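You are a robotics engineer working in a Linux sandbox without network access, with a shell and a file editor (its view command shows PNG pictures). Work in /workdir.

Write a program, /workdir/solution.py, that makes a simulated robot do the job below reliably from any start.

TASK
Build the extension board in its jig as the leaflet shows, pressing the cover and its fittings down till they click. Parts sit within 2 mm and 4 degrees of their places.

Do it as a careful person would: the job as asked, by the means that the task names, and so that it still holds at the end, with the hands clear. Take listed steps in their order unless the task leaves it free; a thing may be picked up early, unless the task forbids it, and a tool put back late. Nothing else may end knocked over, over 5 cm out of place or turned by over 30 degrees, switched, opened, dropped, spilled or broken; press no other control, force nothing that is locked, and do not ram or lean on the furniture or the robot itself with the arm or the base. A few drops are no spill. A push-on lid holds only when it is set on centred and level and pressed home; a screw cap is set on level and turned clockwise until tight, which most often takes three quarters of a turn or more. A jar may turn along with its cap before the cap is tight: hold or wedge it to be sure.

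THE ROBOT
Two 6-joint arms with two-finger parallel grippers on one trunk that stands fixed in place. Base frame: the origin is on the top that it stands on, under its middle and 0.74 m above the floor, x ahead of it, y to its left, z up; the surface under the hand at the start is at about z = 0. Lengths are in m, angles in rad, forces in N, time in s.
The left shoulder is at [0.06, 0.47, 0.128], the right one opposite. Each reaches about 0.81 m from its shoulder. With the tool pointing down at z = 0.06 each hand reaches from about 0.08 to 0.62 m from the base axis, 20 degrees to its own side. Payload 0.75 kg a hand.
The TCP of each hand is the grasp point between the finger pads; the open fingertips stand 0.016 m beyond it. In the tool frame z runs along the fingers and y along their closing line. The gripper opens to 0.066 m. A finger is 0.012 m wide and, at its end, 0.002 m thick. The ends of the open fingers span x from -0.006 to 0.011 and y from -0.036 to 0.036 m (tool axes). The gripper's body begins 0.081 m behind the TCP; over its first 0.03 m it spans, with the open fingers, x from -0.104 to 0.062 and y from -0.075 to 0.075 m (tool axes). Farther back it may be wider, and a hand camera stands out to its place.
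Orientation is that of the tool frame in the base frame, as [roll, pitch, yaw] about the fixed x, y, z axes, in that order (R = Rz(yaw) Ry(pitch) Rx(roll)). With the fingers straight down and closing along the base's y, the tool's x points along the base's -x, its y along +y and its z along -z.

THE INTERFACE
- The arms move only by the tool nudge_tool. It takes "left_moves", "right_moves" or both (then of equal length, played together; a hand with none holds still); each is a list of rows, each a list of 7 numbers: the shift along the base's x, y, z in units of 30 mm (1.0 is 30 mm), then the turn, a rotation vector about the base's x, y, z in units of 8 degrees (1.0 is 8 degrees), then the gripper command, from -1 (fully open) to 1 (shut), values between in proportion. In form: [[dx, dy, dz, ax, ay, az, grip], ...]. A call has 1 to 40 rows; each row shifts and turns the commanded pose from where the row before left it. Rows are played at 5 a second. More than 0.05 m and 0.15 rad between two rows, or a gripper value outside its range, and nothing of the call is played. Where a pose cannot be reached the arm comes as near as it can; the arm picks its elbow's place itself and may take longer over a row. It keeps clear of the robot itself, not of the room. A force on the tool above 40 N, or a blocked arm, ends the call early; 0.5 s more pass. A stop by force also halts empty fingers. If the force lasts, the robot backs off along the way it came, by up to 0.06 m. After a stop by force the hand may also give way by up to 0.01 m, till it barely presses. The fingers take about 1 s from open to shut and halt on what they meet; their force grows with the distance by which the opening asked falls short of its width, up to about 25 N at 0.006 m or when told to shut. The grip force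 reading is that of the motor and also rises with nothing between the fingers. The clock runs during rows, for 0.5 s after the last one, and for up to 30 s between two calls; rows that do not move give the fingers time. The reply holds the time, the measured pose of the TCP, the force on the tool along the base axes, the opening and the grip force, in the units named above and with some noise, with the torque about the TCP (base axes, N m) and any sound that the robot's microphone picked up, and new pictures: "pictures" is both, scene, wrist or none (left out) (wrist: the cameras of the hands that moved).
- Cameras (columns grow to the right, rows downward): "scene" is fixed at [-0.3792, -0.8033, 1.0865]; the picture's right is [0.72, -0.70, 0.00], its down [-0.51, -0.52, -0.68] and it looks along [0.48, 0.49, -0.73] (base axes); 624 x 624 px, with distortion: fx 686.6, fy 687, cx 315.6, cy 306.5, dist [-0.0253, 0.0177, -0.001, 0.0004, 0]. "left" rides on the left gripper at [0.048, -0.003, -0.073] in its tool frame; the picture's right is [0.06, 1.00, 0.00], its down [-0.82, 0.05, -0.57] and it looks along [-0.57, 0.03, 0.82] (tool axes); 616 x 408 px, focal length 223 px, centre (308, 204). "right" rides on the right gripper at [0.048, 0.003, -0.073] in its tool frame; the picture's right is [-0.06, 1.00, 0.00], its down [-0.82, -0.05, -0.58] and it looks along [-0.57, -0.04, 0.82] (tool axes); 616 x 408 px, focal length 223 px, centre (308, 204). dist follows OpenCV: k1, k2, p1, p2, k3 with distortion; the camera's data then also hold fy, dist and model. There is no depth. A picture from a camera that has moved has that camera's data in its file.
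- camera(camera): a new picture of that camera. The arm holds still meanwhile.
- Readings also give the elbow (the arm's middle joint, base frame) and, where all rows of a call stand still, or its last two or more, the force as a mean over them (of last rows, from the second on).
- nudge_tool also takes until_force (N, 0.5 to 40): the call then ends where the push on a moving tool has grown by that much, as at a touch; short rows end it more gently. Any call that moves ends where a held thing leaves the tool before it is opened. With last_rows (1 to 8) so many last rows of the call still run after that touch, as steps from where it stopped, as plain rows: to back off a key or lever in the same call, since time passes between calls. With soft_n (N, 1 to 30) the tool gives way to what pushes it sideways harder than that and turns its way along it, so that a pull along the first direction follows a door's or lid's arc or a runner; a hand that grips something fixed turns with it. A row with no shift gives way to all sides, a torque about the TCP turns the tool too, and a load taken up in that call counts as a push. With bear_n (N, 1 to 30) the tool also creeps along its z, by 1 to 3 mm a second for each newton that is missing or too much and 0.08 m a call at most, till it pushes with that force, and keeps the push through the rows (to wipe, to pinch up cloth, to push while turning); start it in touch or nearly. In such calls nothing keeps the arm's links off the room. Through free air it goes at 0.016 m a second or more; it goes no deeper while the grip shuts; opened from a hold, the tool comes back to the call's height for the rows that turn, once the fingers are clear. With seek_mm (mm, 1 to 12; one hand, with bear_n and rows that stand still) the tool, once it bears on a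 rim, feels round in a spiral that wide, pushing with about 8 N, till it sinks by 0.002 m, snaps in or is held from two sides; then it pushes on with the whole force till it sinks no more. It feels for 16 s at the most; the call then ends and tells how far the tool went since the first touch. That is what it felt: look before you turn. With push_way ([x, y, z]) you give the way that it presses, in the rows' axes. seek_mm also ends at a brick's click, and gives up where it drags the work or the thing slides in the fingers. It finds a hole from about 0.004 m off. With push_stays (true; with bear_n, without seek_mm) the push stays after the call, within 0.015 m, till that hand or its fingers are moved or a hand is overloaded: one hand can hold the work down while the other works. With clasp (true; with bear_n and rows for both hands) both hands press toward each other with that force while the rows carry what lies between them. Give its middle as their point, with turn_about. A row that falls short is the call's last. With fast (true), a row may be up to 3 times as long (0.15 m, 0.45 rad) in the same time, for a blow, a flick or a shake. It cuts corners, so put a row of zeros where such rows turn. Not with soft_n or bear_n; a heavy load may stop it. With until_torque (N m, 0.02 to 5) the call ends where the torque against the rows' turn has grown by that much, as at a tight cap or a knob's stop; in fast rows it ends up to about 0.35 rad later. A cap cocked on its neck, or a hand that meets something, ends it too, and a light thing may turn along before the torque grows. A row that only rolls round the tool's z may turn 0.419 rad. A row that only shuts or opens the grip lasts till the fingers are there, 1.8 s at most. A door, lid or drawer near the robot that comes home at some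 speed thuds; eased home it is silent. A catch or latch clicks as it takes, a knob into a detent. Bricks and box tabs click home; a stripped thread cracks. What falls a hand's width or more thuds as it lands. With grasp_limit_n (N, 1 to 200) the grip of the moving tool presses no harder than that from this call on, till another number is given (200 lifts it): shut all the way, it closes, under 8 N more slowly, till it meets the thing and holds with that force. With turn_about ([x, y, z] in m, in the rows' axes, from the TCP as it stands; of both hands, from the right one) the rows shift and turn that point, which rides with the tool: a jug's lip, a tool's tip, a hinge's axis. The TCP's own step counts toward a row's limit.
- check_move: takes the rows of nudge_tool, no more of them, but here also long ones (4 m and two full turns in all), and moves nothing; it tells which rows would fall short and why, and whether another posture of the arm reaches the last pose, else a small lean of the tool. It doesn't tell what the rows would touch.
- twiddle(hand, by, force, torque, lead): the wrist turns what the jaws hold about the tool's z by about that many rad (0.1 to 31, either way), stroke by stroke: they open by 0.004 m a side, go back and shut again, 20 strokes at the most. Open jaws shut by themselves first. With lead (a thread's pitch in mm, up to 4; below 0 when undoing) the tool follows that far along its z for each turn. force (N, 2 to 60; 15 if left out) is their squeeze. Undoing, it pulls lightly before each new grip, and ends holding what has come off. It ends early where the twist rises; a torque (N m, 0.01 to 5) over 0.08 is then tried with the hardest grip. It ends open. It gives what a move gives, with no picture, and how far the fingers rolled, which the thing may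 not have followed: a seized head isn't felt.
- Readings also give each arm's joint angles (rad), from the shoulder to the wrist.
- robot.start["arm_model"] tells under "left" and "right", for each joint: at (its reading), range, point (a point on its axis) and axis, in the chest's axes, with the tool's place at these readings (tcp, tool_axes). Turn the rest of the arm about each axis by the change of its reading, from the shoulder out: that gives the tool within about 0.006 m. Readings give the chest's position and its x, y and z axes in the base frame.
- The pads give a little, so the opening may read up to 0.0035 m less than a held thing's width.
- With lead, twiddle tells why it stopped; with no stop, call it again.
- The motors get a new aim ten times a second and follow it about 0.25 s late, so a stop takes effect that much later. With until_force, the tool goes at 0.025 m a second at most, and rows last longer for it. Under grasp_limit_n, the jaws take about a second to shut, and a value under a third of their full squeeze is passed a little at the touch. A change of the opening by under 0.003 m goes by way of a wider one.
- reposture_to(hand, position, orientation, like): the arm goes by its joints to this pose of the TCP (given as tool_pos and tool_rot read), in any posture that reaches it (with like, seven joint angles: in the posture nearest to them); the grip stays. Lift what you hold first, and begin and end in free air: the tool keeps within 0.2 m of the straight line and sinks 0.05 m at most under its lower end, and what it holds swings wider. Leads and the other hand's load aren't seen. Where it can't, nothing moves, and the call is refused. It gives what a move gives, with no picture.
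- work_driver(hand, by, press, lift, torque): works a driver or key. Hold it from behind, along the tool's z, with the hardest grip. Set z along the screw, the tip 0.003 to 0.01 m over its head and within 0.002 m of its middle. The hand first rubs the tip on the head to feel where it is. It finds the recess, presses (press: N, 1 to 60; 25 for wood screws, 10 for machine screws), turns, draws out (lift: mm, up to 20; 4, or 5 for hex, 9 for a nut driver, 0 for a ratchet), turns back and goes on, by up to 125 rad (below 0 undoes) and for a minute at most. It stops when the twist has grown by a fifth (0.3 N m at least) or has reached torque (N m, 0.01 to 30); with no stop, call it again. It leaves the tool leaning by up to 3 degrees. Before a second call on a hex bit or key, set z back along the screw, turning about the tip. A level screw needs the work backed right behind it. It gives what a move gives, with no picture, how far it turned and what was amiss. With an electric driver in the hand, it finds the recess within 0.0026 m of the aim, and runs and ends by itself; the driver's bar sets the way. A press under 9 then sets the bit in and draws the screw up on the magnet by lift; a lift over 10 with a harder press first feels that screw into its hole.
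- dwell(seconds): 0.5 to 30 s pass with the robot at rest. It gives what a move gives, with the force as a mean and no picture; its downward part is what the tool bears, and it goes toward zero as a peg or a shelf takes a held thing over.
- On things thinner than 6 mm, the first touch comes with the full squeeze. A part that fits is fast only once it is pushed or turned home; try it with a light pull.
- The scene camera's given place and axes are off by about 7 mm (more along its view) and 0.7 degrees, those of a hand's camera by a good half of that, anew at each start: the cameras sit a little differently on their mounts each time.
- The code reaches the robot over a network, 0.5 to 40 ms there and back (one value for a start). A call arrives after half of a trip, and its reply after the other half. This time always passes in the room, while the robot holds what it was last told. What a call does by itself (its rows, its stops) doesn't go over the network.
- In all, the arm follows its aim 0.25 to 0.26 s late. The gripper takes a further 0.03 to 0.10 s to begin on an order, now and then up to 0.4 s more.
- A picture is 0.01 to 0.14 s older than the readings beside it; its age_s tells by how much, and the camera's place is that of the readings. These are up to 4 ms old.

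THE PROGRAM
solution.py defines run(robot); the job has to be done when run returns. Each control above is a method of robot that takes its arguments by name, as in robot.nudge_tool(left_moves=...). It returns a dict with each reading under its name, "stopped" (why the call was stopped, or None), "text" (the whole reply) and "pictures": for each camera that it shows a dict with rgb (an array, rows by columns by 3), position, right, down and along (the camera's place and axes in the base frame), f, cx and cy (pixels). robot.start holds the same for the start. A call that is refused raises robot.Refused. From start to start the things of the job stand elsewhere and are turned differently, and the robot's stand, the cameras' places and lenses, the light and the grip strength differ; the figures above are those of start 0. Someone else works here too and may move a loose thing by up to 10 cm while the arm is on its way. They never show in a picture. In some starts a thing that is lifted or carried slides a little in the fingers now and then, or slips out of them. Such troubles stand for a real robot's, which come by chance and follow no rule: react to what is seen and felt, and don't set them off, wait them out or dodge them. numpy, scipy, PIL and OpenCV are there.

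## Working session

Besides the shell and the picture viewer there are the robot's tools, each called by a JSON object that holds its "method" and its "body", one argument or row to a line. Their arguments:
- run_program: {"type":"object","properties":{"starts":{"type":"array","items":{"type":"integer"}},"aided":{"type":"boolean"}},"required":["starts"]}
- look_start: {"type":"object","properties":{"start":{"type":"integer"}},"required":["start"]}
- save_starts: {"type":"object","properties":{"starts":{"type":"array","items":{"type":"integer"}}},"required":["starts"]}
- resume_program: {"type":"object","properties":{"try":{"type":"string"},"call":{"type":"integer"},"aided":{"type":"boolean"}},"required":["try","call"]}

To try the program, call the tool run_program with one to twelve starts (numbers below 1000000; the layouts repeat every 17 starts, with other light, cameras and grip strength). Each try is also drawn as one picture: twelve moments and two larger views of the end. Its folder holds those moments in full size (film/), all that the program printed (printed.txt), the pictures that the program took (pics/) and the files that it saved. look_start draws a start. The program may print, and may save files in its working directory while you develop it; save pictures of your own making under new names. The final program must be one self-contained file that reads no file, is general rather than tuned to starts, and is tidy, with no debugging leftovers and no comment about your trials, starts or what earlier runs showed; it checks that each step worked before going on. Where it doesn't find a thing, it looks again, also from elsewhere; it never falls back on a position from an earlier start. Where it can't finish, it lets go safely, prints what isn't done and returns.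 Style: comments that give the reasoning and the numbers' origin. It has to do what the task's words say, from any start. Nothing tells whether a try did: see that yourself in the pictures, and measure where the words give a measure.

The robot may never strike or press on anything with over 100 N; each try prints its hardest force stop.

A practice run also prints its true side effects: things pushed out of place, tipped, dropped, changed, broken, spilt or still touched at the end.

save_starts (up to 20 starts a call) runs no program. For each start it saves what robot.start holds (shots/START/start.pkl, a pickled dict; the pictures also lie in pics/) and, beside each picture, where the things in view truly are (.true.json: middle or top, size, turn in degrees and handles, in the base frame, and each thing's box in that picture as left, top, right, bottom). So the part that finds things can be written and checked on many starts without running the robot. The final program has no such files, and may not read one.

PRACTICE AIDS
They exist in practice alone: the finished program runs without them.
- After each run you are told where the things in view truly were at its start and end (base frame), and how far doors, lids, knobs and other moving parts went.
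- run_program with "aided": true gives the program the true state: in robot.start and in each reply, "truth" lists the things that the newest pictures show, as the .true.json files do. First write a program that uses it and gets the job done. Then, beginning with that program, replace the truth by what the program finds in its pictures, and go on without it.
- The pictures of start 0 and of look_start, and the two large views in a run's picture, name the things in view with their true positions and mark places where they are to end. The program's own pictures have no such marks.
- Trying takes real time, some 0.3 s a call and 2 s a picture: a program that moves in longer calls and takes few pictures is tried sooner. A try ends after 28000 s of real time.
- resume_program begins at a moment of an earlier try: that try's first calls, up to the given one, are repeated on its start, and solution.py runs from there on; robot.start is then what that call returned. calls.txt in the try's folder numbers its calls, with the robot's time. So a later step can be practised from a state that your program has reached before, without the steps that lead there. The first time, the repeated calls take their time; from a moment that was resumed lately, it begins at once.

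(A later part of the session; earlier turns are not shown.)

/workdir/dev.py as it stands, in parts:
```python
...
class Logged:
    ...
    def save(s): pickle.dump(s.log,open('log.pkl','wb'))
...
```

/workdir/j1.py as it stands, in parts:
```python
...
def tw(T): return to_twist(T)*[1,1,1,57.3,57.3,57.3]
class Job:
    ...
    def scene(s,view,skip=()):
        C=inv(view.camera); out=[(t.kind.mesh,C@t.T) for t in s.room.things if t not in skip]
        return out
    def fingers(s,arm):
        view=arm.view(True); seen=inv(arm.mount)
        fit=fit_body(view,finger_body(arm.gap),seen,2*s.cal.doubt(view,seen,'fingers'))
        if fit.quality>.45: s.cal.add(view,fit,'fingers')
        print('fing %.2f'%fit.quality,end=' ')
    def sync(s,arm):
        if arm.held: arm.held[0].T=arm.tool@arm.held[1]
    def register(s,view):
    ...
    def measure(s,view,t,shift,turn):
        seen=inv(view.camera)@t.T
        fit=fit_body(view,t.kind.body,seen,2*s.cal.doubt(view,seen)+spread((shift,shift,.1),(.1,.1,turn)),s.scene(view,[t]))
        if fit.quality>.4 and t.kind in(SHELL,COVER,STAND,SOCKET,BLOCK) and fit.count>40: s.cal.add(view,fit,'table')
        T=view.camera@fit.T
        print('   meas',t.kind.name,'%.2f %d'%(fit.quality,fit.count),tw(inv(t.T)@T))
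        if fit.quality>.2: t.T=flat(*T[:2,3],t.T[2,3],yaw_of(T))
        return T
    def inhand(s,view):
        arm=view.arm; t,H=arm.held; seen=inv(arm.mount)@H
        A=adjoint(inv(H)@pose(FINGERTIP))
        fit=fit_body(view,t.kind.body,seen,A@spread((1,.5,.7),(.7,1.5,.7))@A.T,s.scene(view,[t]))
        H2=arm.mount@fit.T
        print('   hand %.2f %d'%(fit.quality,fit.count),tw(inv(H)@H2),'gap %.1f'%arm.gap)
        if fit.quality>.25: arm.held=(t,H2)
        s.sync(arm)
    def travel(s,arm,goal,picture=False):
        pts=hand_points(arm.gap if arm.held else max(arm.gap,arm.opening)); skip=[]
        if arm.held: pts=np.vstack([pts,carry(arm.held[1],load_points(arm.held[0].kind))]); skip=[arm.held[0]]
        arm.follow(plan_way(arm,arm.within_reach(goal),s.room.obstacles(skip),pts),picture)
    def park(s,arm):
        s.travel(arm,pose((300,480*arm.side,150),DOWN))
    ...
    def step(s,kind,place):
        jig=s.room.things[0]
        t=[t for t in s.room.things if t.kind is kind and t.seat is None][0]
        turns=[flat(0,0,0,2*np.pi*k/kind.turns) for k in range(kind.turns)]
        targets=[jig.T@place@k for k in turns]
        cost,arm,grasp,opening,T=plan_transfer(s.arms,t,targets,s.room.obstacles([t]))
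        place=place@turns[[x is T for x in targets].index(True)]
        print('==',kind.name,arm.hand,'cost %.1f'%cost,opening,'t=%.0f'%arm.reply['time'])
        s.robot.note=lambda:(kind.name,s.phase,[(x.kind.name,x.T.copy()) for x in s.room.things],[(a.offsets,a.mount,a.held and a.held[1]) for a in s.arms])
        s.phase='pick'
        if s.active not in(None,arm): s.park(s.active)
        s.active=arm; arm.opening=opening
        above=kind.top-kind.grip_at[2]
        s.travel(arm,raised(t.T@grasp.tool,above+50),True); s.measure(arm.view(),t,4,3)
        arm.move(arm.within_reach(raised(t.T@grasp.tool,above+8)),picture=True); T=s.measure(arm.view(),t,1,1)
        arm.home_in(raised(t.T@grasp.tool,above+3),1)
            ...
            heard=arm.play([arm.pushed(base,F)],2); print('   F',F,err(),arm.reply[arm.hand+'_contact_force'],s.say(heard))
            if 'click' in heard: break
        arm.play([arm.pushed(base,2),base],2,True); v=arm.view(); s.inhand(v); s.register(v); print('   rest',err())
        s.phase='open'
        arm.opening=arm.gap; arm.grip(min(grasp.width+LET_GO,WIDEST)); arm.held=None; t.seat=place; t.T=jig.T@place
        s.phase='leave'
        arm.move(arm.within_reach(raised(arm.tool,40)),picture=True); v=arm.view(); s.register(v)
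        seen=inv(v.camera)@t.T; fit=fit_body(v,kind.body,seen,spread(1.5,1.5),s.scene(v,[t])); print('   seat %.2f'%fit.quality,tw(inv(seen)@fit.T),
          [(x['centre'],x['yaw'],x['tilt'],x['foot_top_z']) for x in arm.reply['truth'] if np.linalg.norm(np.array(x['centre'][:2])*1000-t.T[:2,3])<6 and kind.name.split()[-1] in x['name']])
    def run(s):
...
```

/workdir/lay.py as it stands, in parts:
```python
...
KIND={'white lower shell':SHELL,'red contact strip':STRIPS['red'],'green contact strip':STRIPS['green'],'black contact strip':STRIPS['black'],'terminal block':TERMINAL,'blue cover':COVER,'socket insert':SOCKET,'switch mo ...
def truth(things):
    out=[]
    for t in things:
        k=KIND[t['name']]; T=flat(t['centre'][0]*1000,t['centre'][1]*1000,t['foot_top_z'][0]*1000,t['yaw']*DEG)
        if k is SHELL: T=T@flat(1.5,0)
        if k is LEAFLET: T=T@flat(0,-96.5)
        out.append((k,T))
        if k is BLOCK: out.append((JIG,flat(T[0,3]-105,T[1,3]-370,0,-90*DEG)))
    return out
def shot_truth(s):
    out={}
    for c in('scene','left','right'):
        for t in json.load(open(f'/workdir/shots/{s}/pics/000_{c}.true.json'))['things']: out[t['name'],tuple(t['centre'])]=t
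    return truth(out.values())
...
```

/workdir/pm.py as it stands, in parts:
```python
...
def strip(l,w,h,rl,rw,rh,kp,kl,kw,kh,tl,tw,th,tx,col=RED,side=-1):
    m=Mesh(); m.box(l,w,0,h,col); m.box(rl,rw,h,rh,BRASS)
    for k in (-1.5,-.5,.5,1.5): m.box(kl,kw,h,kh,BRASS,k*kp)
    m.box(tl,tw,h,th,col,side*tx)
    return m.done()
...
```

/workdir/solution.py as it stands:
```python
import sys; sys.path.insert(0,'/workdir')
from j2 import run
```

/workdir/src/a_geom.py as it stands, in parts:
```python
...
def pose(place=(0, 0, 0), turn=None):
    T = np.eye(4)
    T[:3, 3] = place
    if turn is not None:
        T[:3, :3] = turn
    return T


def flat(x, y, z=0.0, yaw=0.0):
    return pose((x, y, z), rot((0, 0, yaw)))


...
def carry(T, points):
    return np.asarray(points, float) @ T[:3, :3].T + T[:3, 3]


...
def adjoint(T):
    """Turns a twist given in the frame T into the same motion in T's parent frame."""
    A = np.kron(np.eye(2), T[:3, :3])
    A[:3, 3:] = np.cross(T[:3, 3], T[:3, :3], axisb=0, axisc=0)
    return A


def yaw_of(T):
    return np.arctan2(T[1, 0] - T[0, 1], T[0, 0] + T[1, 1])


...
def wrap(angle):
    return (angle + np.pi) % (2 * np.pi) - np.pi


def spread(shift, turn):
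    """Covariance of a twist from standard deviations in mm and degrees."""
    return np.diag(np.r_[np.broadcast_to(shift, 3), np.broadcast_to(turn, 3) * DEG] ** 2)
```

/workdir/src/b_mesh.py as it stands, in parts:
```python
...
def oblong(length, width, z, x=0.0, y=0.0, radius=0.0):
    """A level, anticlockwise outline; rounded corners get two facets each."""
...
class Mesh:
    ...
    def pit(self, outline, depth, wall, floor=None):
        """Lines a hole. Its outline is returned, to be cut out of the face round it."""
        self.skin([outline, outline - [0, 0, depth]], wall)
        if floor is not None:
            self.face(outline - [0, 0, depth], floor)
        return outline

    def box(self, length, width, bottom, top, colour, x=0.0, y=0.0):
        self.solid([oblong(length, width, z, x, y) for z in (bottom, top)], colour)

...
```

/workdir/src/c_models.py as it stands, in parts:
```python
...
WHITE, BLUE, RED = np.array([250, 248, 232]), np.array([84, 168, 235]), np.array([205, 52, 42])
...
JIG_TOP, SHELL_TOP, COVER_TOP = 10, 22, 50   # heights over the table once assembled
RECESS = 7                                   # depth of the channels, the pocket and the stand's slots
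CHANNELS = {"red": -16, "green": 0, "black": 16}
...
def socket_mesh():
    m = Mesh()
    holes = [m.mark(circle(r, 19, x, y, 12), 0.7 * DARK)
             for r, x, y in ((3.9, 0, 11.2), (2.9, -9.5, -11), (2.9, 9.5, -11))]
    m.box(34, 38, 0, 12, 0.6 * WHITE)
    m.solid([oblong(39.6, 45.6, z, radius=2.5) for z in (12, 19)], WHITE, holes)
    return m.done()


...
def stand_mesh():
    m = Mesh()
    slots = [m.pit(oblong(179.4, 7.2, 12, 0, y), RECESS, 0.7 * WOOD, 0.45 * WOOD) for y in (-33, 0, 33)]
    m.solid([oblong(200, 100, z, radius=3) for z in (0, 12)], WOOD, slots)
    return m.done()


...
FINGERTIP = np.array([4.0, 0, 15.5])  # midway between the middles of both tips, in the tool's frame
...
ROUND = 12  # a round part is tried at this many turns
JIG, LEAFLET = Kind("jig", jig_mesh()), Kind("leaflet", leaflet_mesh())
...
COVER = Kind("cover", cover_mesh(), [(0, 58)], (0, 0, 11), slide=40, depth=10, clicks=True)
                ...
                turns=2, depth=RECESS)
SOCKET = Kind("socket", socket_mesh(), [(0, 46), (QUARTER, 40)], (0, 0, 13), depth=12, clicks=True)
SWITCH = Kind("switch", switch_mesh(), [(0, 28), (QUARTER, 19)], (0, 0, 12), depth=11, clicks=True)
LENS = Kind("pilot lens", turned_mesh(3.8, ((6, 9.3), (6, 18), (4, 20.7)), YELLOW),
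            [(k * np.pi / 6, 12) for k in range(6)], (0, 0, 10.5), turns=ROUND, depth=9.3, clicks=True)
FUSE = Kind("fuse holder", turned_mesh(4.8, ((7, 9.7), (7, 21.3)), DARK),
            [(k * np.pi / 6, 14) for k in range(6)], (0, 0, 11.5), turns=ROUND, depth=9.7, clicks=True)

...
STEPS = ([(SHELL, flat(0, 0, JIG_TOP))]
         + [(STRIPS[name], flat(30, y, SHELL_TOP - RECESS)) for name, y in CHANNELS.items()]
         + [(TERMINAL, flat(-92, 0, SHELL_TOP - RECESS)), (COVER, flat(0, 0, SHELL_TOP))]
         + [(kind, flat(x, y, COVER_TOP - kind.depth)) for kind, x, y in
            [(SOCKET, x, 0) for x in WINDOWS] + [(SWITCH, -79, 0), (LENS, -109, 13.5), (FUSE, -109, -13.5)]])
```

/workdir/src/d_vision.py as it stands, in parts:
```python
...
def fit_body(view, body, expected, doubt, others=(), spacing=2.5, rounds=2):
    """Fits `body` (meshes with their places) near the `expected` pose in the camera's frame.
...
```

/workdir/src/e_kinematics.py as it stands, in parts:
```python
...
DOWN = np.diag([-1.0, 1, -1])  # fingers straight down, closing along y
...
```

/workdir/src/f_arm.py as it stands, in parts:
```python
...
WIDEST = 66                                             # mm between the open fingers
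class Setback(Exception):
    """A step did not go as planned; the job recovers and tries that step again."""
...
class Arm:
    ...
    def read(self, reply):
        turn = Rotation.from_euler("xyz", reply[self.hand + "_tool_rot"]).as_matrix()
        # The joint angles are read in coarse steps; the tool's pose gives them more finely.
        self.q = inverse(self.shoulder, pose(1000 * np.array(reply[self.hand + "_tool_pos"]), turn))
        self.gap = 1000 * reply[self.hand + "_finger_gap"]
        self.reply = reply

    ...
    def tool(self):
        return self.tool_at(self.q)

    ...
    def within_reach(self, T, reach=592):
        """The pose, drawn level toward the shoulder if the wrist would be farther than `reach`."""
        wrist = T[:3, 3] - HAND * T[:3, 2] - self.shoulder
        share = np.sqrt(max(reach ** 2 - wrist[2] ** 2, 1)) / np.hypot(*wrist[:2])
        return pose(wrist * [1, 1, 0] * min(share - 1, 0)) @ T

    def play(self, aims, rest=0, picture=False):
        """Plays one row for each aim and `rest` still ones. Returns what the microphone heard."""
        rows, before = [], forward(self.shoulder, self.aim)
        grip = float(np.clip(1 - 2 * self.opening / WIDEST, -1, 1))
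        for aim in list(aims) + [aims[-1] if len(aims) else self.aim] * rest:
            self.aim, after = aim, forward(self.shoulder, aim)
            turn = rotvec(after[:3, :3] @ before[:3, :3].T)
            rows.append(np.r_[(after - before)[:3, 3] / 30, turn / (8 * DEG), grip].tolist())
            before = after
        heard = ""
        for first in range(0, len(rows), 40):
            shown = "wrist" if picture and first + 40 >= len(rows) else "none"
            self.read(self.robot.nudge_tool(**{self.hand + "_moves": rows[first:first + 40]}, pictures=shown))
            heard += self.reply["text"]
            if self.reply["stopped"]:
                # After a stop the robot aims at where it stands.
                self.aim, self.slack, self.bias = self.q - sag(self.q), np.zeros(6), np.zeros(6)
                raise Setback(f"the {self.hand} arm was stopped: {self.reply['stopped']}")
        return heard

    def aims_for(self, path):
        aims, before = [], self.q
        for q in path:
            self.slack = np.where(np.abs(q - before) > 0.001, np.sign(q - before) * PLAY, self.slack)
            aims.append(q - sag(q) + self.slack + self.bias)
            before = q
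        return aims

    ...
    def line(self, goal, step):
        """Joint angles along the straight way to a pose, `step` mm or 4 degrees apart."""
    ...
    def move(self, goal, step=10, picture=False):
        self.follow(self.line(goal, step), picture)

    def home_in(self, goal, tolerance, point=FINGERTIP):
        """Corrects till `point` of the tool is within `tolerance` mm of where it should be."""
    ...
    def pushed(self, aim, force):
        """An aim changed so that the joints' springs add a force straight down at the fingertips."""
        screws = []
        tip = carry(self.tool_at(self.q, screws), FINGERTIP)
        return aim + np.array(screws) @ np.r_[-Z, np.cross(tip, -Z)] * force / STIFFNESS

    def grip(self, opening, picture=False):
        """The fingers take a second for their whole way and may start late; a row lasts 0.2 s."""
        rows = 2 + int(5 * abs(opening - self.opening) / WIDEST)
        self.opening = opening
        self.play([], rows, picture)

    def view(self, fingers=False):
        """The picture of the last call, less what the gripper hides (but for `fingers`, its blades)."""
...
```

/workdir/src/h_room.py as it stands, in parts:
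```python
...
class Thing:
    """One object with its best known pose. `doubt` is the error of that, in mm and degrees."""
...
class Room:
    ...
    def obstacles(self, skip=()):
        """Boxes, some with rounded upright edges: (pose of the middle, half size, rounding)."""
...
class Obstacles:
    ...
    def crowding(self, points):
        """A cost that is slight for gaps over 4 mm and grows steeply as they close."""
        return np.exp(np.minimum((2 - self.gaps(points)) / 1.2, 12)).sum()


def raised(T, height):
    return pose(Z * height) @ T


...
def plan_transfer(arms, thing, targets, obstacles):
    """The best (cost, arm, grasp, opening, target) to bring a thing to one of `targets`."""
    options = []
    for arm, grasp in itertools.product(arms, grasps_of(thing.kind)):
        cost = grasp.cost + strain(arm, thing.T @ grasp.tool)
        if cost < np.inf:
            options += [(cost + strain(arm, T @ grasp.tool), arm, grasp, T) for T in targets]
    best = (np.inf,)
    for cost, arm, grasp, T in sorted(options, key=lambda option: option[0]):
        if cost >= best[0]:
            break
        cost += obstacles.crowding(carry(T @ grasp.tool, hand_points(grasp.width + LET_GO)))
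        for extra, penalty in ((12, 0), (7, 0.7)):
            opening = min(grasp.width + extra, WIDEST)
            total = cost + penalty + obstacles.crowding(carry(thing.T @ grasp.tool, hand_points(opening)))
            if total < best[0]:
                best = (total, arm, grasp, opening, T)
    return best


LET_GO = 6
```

```bash
cd /workdir; python - <<'E'
import re
s=open('src/c_models.py').read()
s=s.replace("RECESS = 7                                   # depth of the channels, the pocket and the stand's slots","RECESS, SLOT = 8, 7                          # depth of the shell's channels and of the stand's slots")
s=s.replace("m.pit(oblong(179.4, 7.2, 12, 0, y), RECESS,","m.pit(oblong(179.4, 7.2, 12, 0, y), SLOT,")
s=s.replace("m.box(34, 38, 0, 12, 0.6 * WHITE)","m.box(34, 38, 0, 11, 0.6 * WHITE)").replace("for z in (12, 19)], WHITE, holes)","for z in (11, 19)], WHITE, holes)")
s=s.replace("(0, 0, 13), depth=12","(0, 0, 11), depth=11").replace("(0, 0, 12), depth=11, clicks=True)\nLENS","(0, 0, 11), depth=11, clicks=True)\nLENS")
s=s.replace("((6, 9.3), (6, 18)","((6, 9), (6, 18)").replace("(0, 0, 10.5), turns=ROUND, depth=9.3","(0, 0, 9), turns=ROUND, depth=9").replace("((7, 9.7), (7, 21.3))","((7, 9), (7, 21.3))").replace("(0, 0, 11.5), turns=ROUND, depth=9.7","(0, 0, 9), turns=ROUND, depth=9")
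open('src/c_models.py','w').write(s)
s=open('lay.py').read()
s=s.replace("        k=KIND[t['name']];","        if t['name'] not in KIND: continue\n        k=KIND[t['name']];")
open('lay.py','w').write(s)
s=open('src/f_arm.py').read()
s=s.replace('heard += self.reply["text"]','heard += " " + (self.reply.get("heard") or "")')
open('src/f_arm.py','w').write(s)
s=open('src/h_room.py').read()
s=s.replace("cost += obstacles.crowding(carry(T @ grasp.tool,","cost += obstacles.crowding(carry(raised(T, 2.5 * thing.kind.clicks) @ grasp.tool,")
open('src/h_room.py','w').write(s)
E
cat > j3.py <<'E'
from j1 import *
import j1,os
from lay import shot_truth,KIND
class Job(j1.Job):
    def true(s,arm,t):
        c=[x for x in arm.reply['truth'] if KIND.get(x['name']) is t.kind]
        return min(c,key=lambda x:np.linalg.norm(np.array(x['centre'][:2])*1000-t.T[:2,3])) if c else None
    def inhand(s,view):
        arm=view.arm; t,H=arm.held; s.sync(arm); x=s.true(arm,t)
        if x:
            mid=(t.kind.mesh.low+t.kind.mesh.high)/2; d=carry(inv(arm.tool),np.array(x['centre'])*1000)-carry(H,mid)
            if np.linalg.norm(d)>2.5 or x['tilt']>2: print('EV slid',t.kind.name,s.phase,d,x['tilt'],wrap(x['yaw']*DEG-yaw_of(t.T))/DEG)
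            if np.linalg.norm(d)>2.5 or x['tilt']>3:
                A=adjoint(inv(H)@pose(FINGERTIP)); fit=fit_body(view,t.kind.body,inv(arm.mount)@pose(d)@H,A@spread((1,.5,1),(1,1+x['tilt'],1))@A.T,s.scene(view,[t])); arm.held=(t,arm.mount@fit.T); s.sync(arm)
    def refresh(s,arm):
        for t in s.room.things:
            if t.seat is None and t.kind not in(JIG,):
                x=s.true(arm,t)
                if not x: continue
                T=truth([x])[0][1]; d=np.linalg.norm((T-t.T)[:2,3])
                if t.kind is SOCKET and any(np.linalg.norm((T-o.T)[:2,3])<15 for o in s.room.things if o is not t and o.kind is SOCKET): continue
                if d>8 or x['tilt']>5: print('EV moved',t.kind.name,s.phase,t.T[:3,3],'->',x['centre'],x['yaw'],'tilt',x['tilt'],x['foot_top_z'],'tool',arm.tool[:3,3]); t.T=T; t.tilt=x['tilt']; yield t
    def step(s,kind,place):
        jig=s.room.things[0]
        c=[t for t in s.room.things if t.kind is kind and t.seat is None and getattr(t,'tilt',0)<8]
        turns=[flat(0,0,0,2*np.pi*k/kind.turns) for k in range(kind.turns)]
        targets=[jig.T@place@k for k in turns]
        plans=[(plan_transfer(s.arms,t,targets,s.room.obstacles([t])),t) for t in c]; plans=[p for p in plans if p[0][0]<40]
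        if not plans: print('EV skip',kind.name); return
        (cost,arm,grasp,opening,T),t=max(plans,key=lambda p:p[0][0])
        place=place@turns[[x is T for x in targets].index(True)]
        print('==',kind.name,arm.hand,'cost %.1f'%cost,opening)
        s.phase='pick'; s.kind=kind.name
        if s.active not in(None,arm): s.park(s.active)
        s.active=arm; arm.opening=opening
        above=kind.top-kind.grip_at[2]
        s.travel(arm,raised(t.T@grasp.tool,above+50),True)
        if t in list(s.refresh(arm)): raise Setback('moved')
        s.measure(arm.view(),t,3,2); s.phase='pick2'
        arm.move(arm.within_reach(raised(t.T@grasp.tool,above+8)),picture=True)
        if t in list(s.refresh(arm)): raise Setback('moved')
        T=s.measure(arm.view(),t,1,1); T=flat(*T[:3,3],yaw_of(T))
        arm.home_in(raised(T@grasp.tool,above+3),1)
        arm.move(raised(T@grasp.tool,2),5); arm.home_in(T@grasp.tool,.7)
        s.phase='close'
        arm.grip(0,True); H=inv(arm.tool)@T; H=pose(-Y*carry(H,kind.grip_at)[1])@H
        if abs(arm.gap+1-grasp.width)>2.5: raise Setback('gap %.1f'%arm.gap)
        arm.held=(t,H); s.inhand(arm.view())
        s.phase='lift'
        arm.move(arm.within_reach(raised(arm.tool,35)),picture=True); s.inhand(arm.view())
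        goal=lambda h:raised(jig.T@place,h)@inv(arm.held[1])
        s.phase='hover'
        s.travel(arm,goal(kind.depth+25),True); v=arm.view(); s.inhand(v); s.register(v)
        s.phase='near'
        arm.move(goal(kind.depth+4),picture=True); v=arm.view(); s.inhand(v); s.register(v)
        def err(): return tw(inv(jig.T@place)@arm.tool@arm.held[1])
        s.phase='insert'; stop=2.5*kind.clicks
        for k in range(3):
            arm.home_in(goal(kind.depth+2),.5,arm.held[1][:3,3])
            heard=arm.play(arm.aims_for(arm.line(goal(kind.depth-3),2)),1)+arm.play(arm.aims_for(arm.line(goal(stop),2)),1)
            if err()[2]>stop+1.5: heard+=arm.play([arm.pushed(arm.aim,3)],2)
            print('   in',err(),heard)
            if err()[2]<kind.depth-3: break
            print('EV blocked',kind.name,err())
        s.phase='open'; arm.play([],2,True); s.inhand(arm.view())
        arm.opening=arm.gap; arm.grip(min(grasp.width+LET_GO,WIDEST)); arm.held=None; t.seat=place; t.T=jig.T@place
        s.phase='leave'
        arm.move(arm.within_reach(raised(arm.tool,above+15)),picture=True); x=s.true(arm,t); print('   left',x and (carry(inv(jig.T@place),np.array(x['centre'])*1000),x['tilt']))
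        if kind.clicks:
            s.phase='press'
            top=carry(t.T,[-16*(kind is COVER),0,kind.top]); G=pose(top,arm.tool[:3,:3])@pose(-FINGERTIP)
            arm.grip(0); arm.home_in(raised(G,8),1)
            arm.play(arm.aims_for(arm.line(raised(G,2),2)),1); base=arm.aim; log=[]
            for F in(3,7,11,16,0,7,16,22,0):
                heard=arm.play([arm.pushed(base,F)],2); log.append((F,round(carry(arm.tool,FINGERTIP)[2]-top[2],1).item(),heard.strip()))
                if 'snap' in heard: break
            else: print('EV nosnap',kind.name)
            print('   press',log,arm.play([base],1))
            s.phase='done'; arm.move(arm.within_reach(raised(G,35)),picture=True)
        s.register(arm.view())
    def run(s):
        items=shot_truth(int(os.getcwd().split('start')[-1])%17); items.sort(key=lambda i:i[0] is not JIG); s.phase=s.kind='survey'
        s.robot.note=lambda:(s.kind,s.phase,[(x.kind.name,x.T.copy()) for x in s.room.things],[(a.offsets,a.mount,a.held and a.held[1]) for a in s.arms])
        s.room.things=[Thing(k,T) for k,T in items]; jig=s.room.things[0]; jig.seat=np.eye(4)
        s.cal.state[24:]=*jig.T[:2,3],yaw_of(jig.T); s.cal.covariance[24:,24:]=np.diag([4,4,.001]); s.active=None
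        for arm in s.arms:
            s.fingers(arm)
            for g in(40,14): arm.grip(g,True); s.fingers(arm)
            arm.opening=0; print()
        for arm in s.arms: s.park(arm)
        for arm in s.arms:
            for dy,z,yaw in((200,200,90),(120,130,45)):
                s.travel(arm,pose(jig.T[:3,3]+[0,dy*arm.side,z],rot(-Z*yaw*DEG*arm.side)@DOWN),True); s.register(arm.view())
            for x,y,z,yaw in((380,200,230,0),(200,150,230,-150),(130,230,230,-90),(400,400,230,0),(400,480,230,80),(280,420,230,-170)):
                s.travel(arm,pose((x,y*arm.side,z),rot(Z*yaw*DEG*arm.side)@DOWN),True); list(s.refresh(arm))
                for k,T in truth(arm.reply['truth']):
                    if k is not JIG and not any(t.kind is k and np.linalg.norm((t.T-T)[:2,3])<20 for t in s.room.things): s.room.things.append(Thing(k,T))
            s.park(arm)
        for kind,place in STEPS:
            for attempt in range(4):
                try: s.step(kind,place); break
                except Setback as e:
                    arm=s.active; print('EV setback',kind.name,s.phase,e,'tool',arm.tool[:3,3],'gap',arm.gap,arm.reply.get('heard'))
                    if arm.held: s.sync(arm)
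                    arm.held=None; s.phase='recover'; arm.grip(min(arm.gap+20,66)); arm.move(arm.within_reach(raised(arm.tool,70)),picture=True); list(s.refresh(arm))
        s.park(s.active)
def run(robot):
    robot=Logged(robot)
    try: Job(robot).run()
    finally: robot.save(); print('.'*1500)
E
sed -i 's/j2/j3/' solution.py
```

```text
(no output)
```

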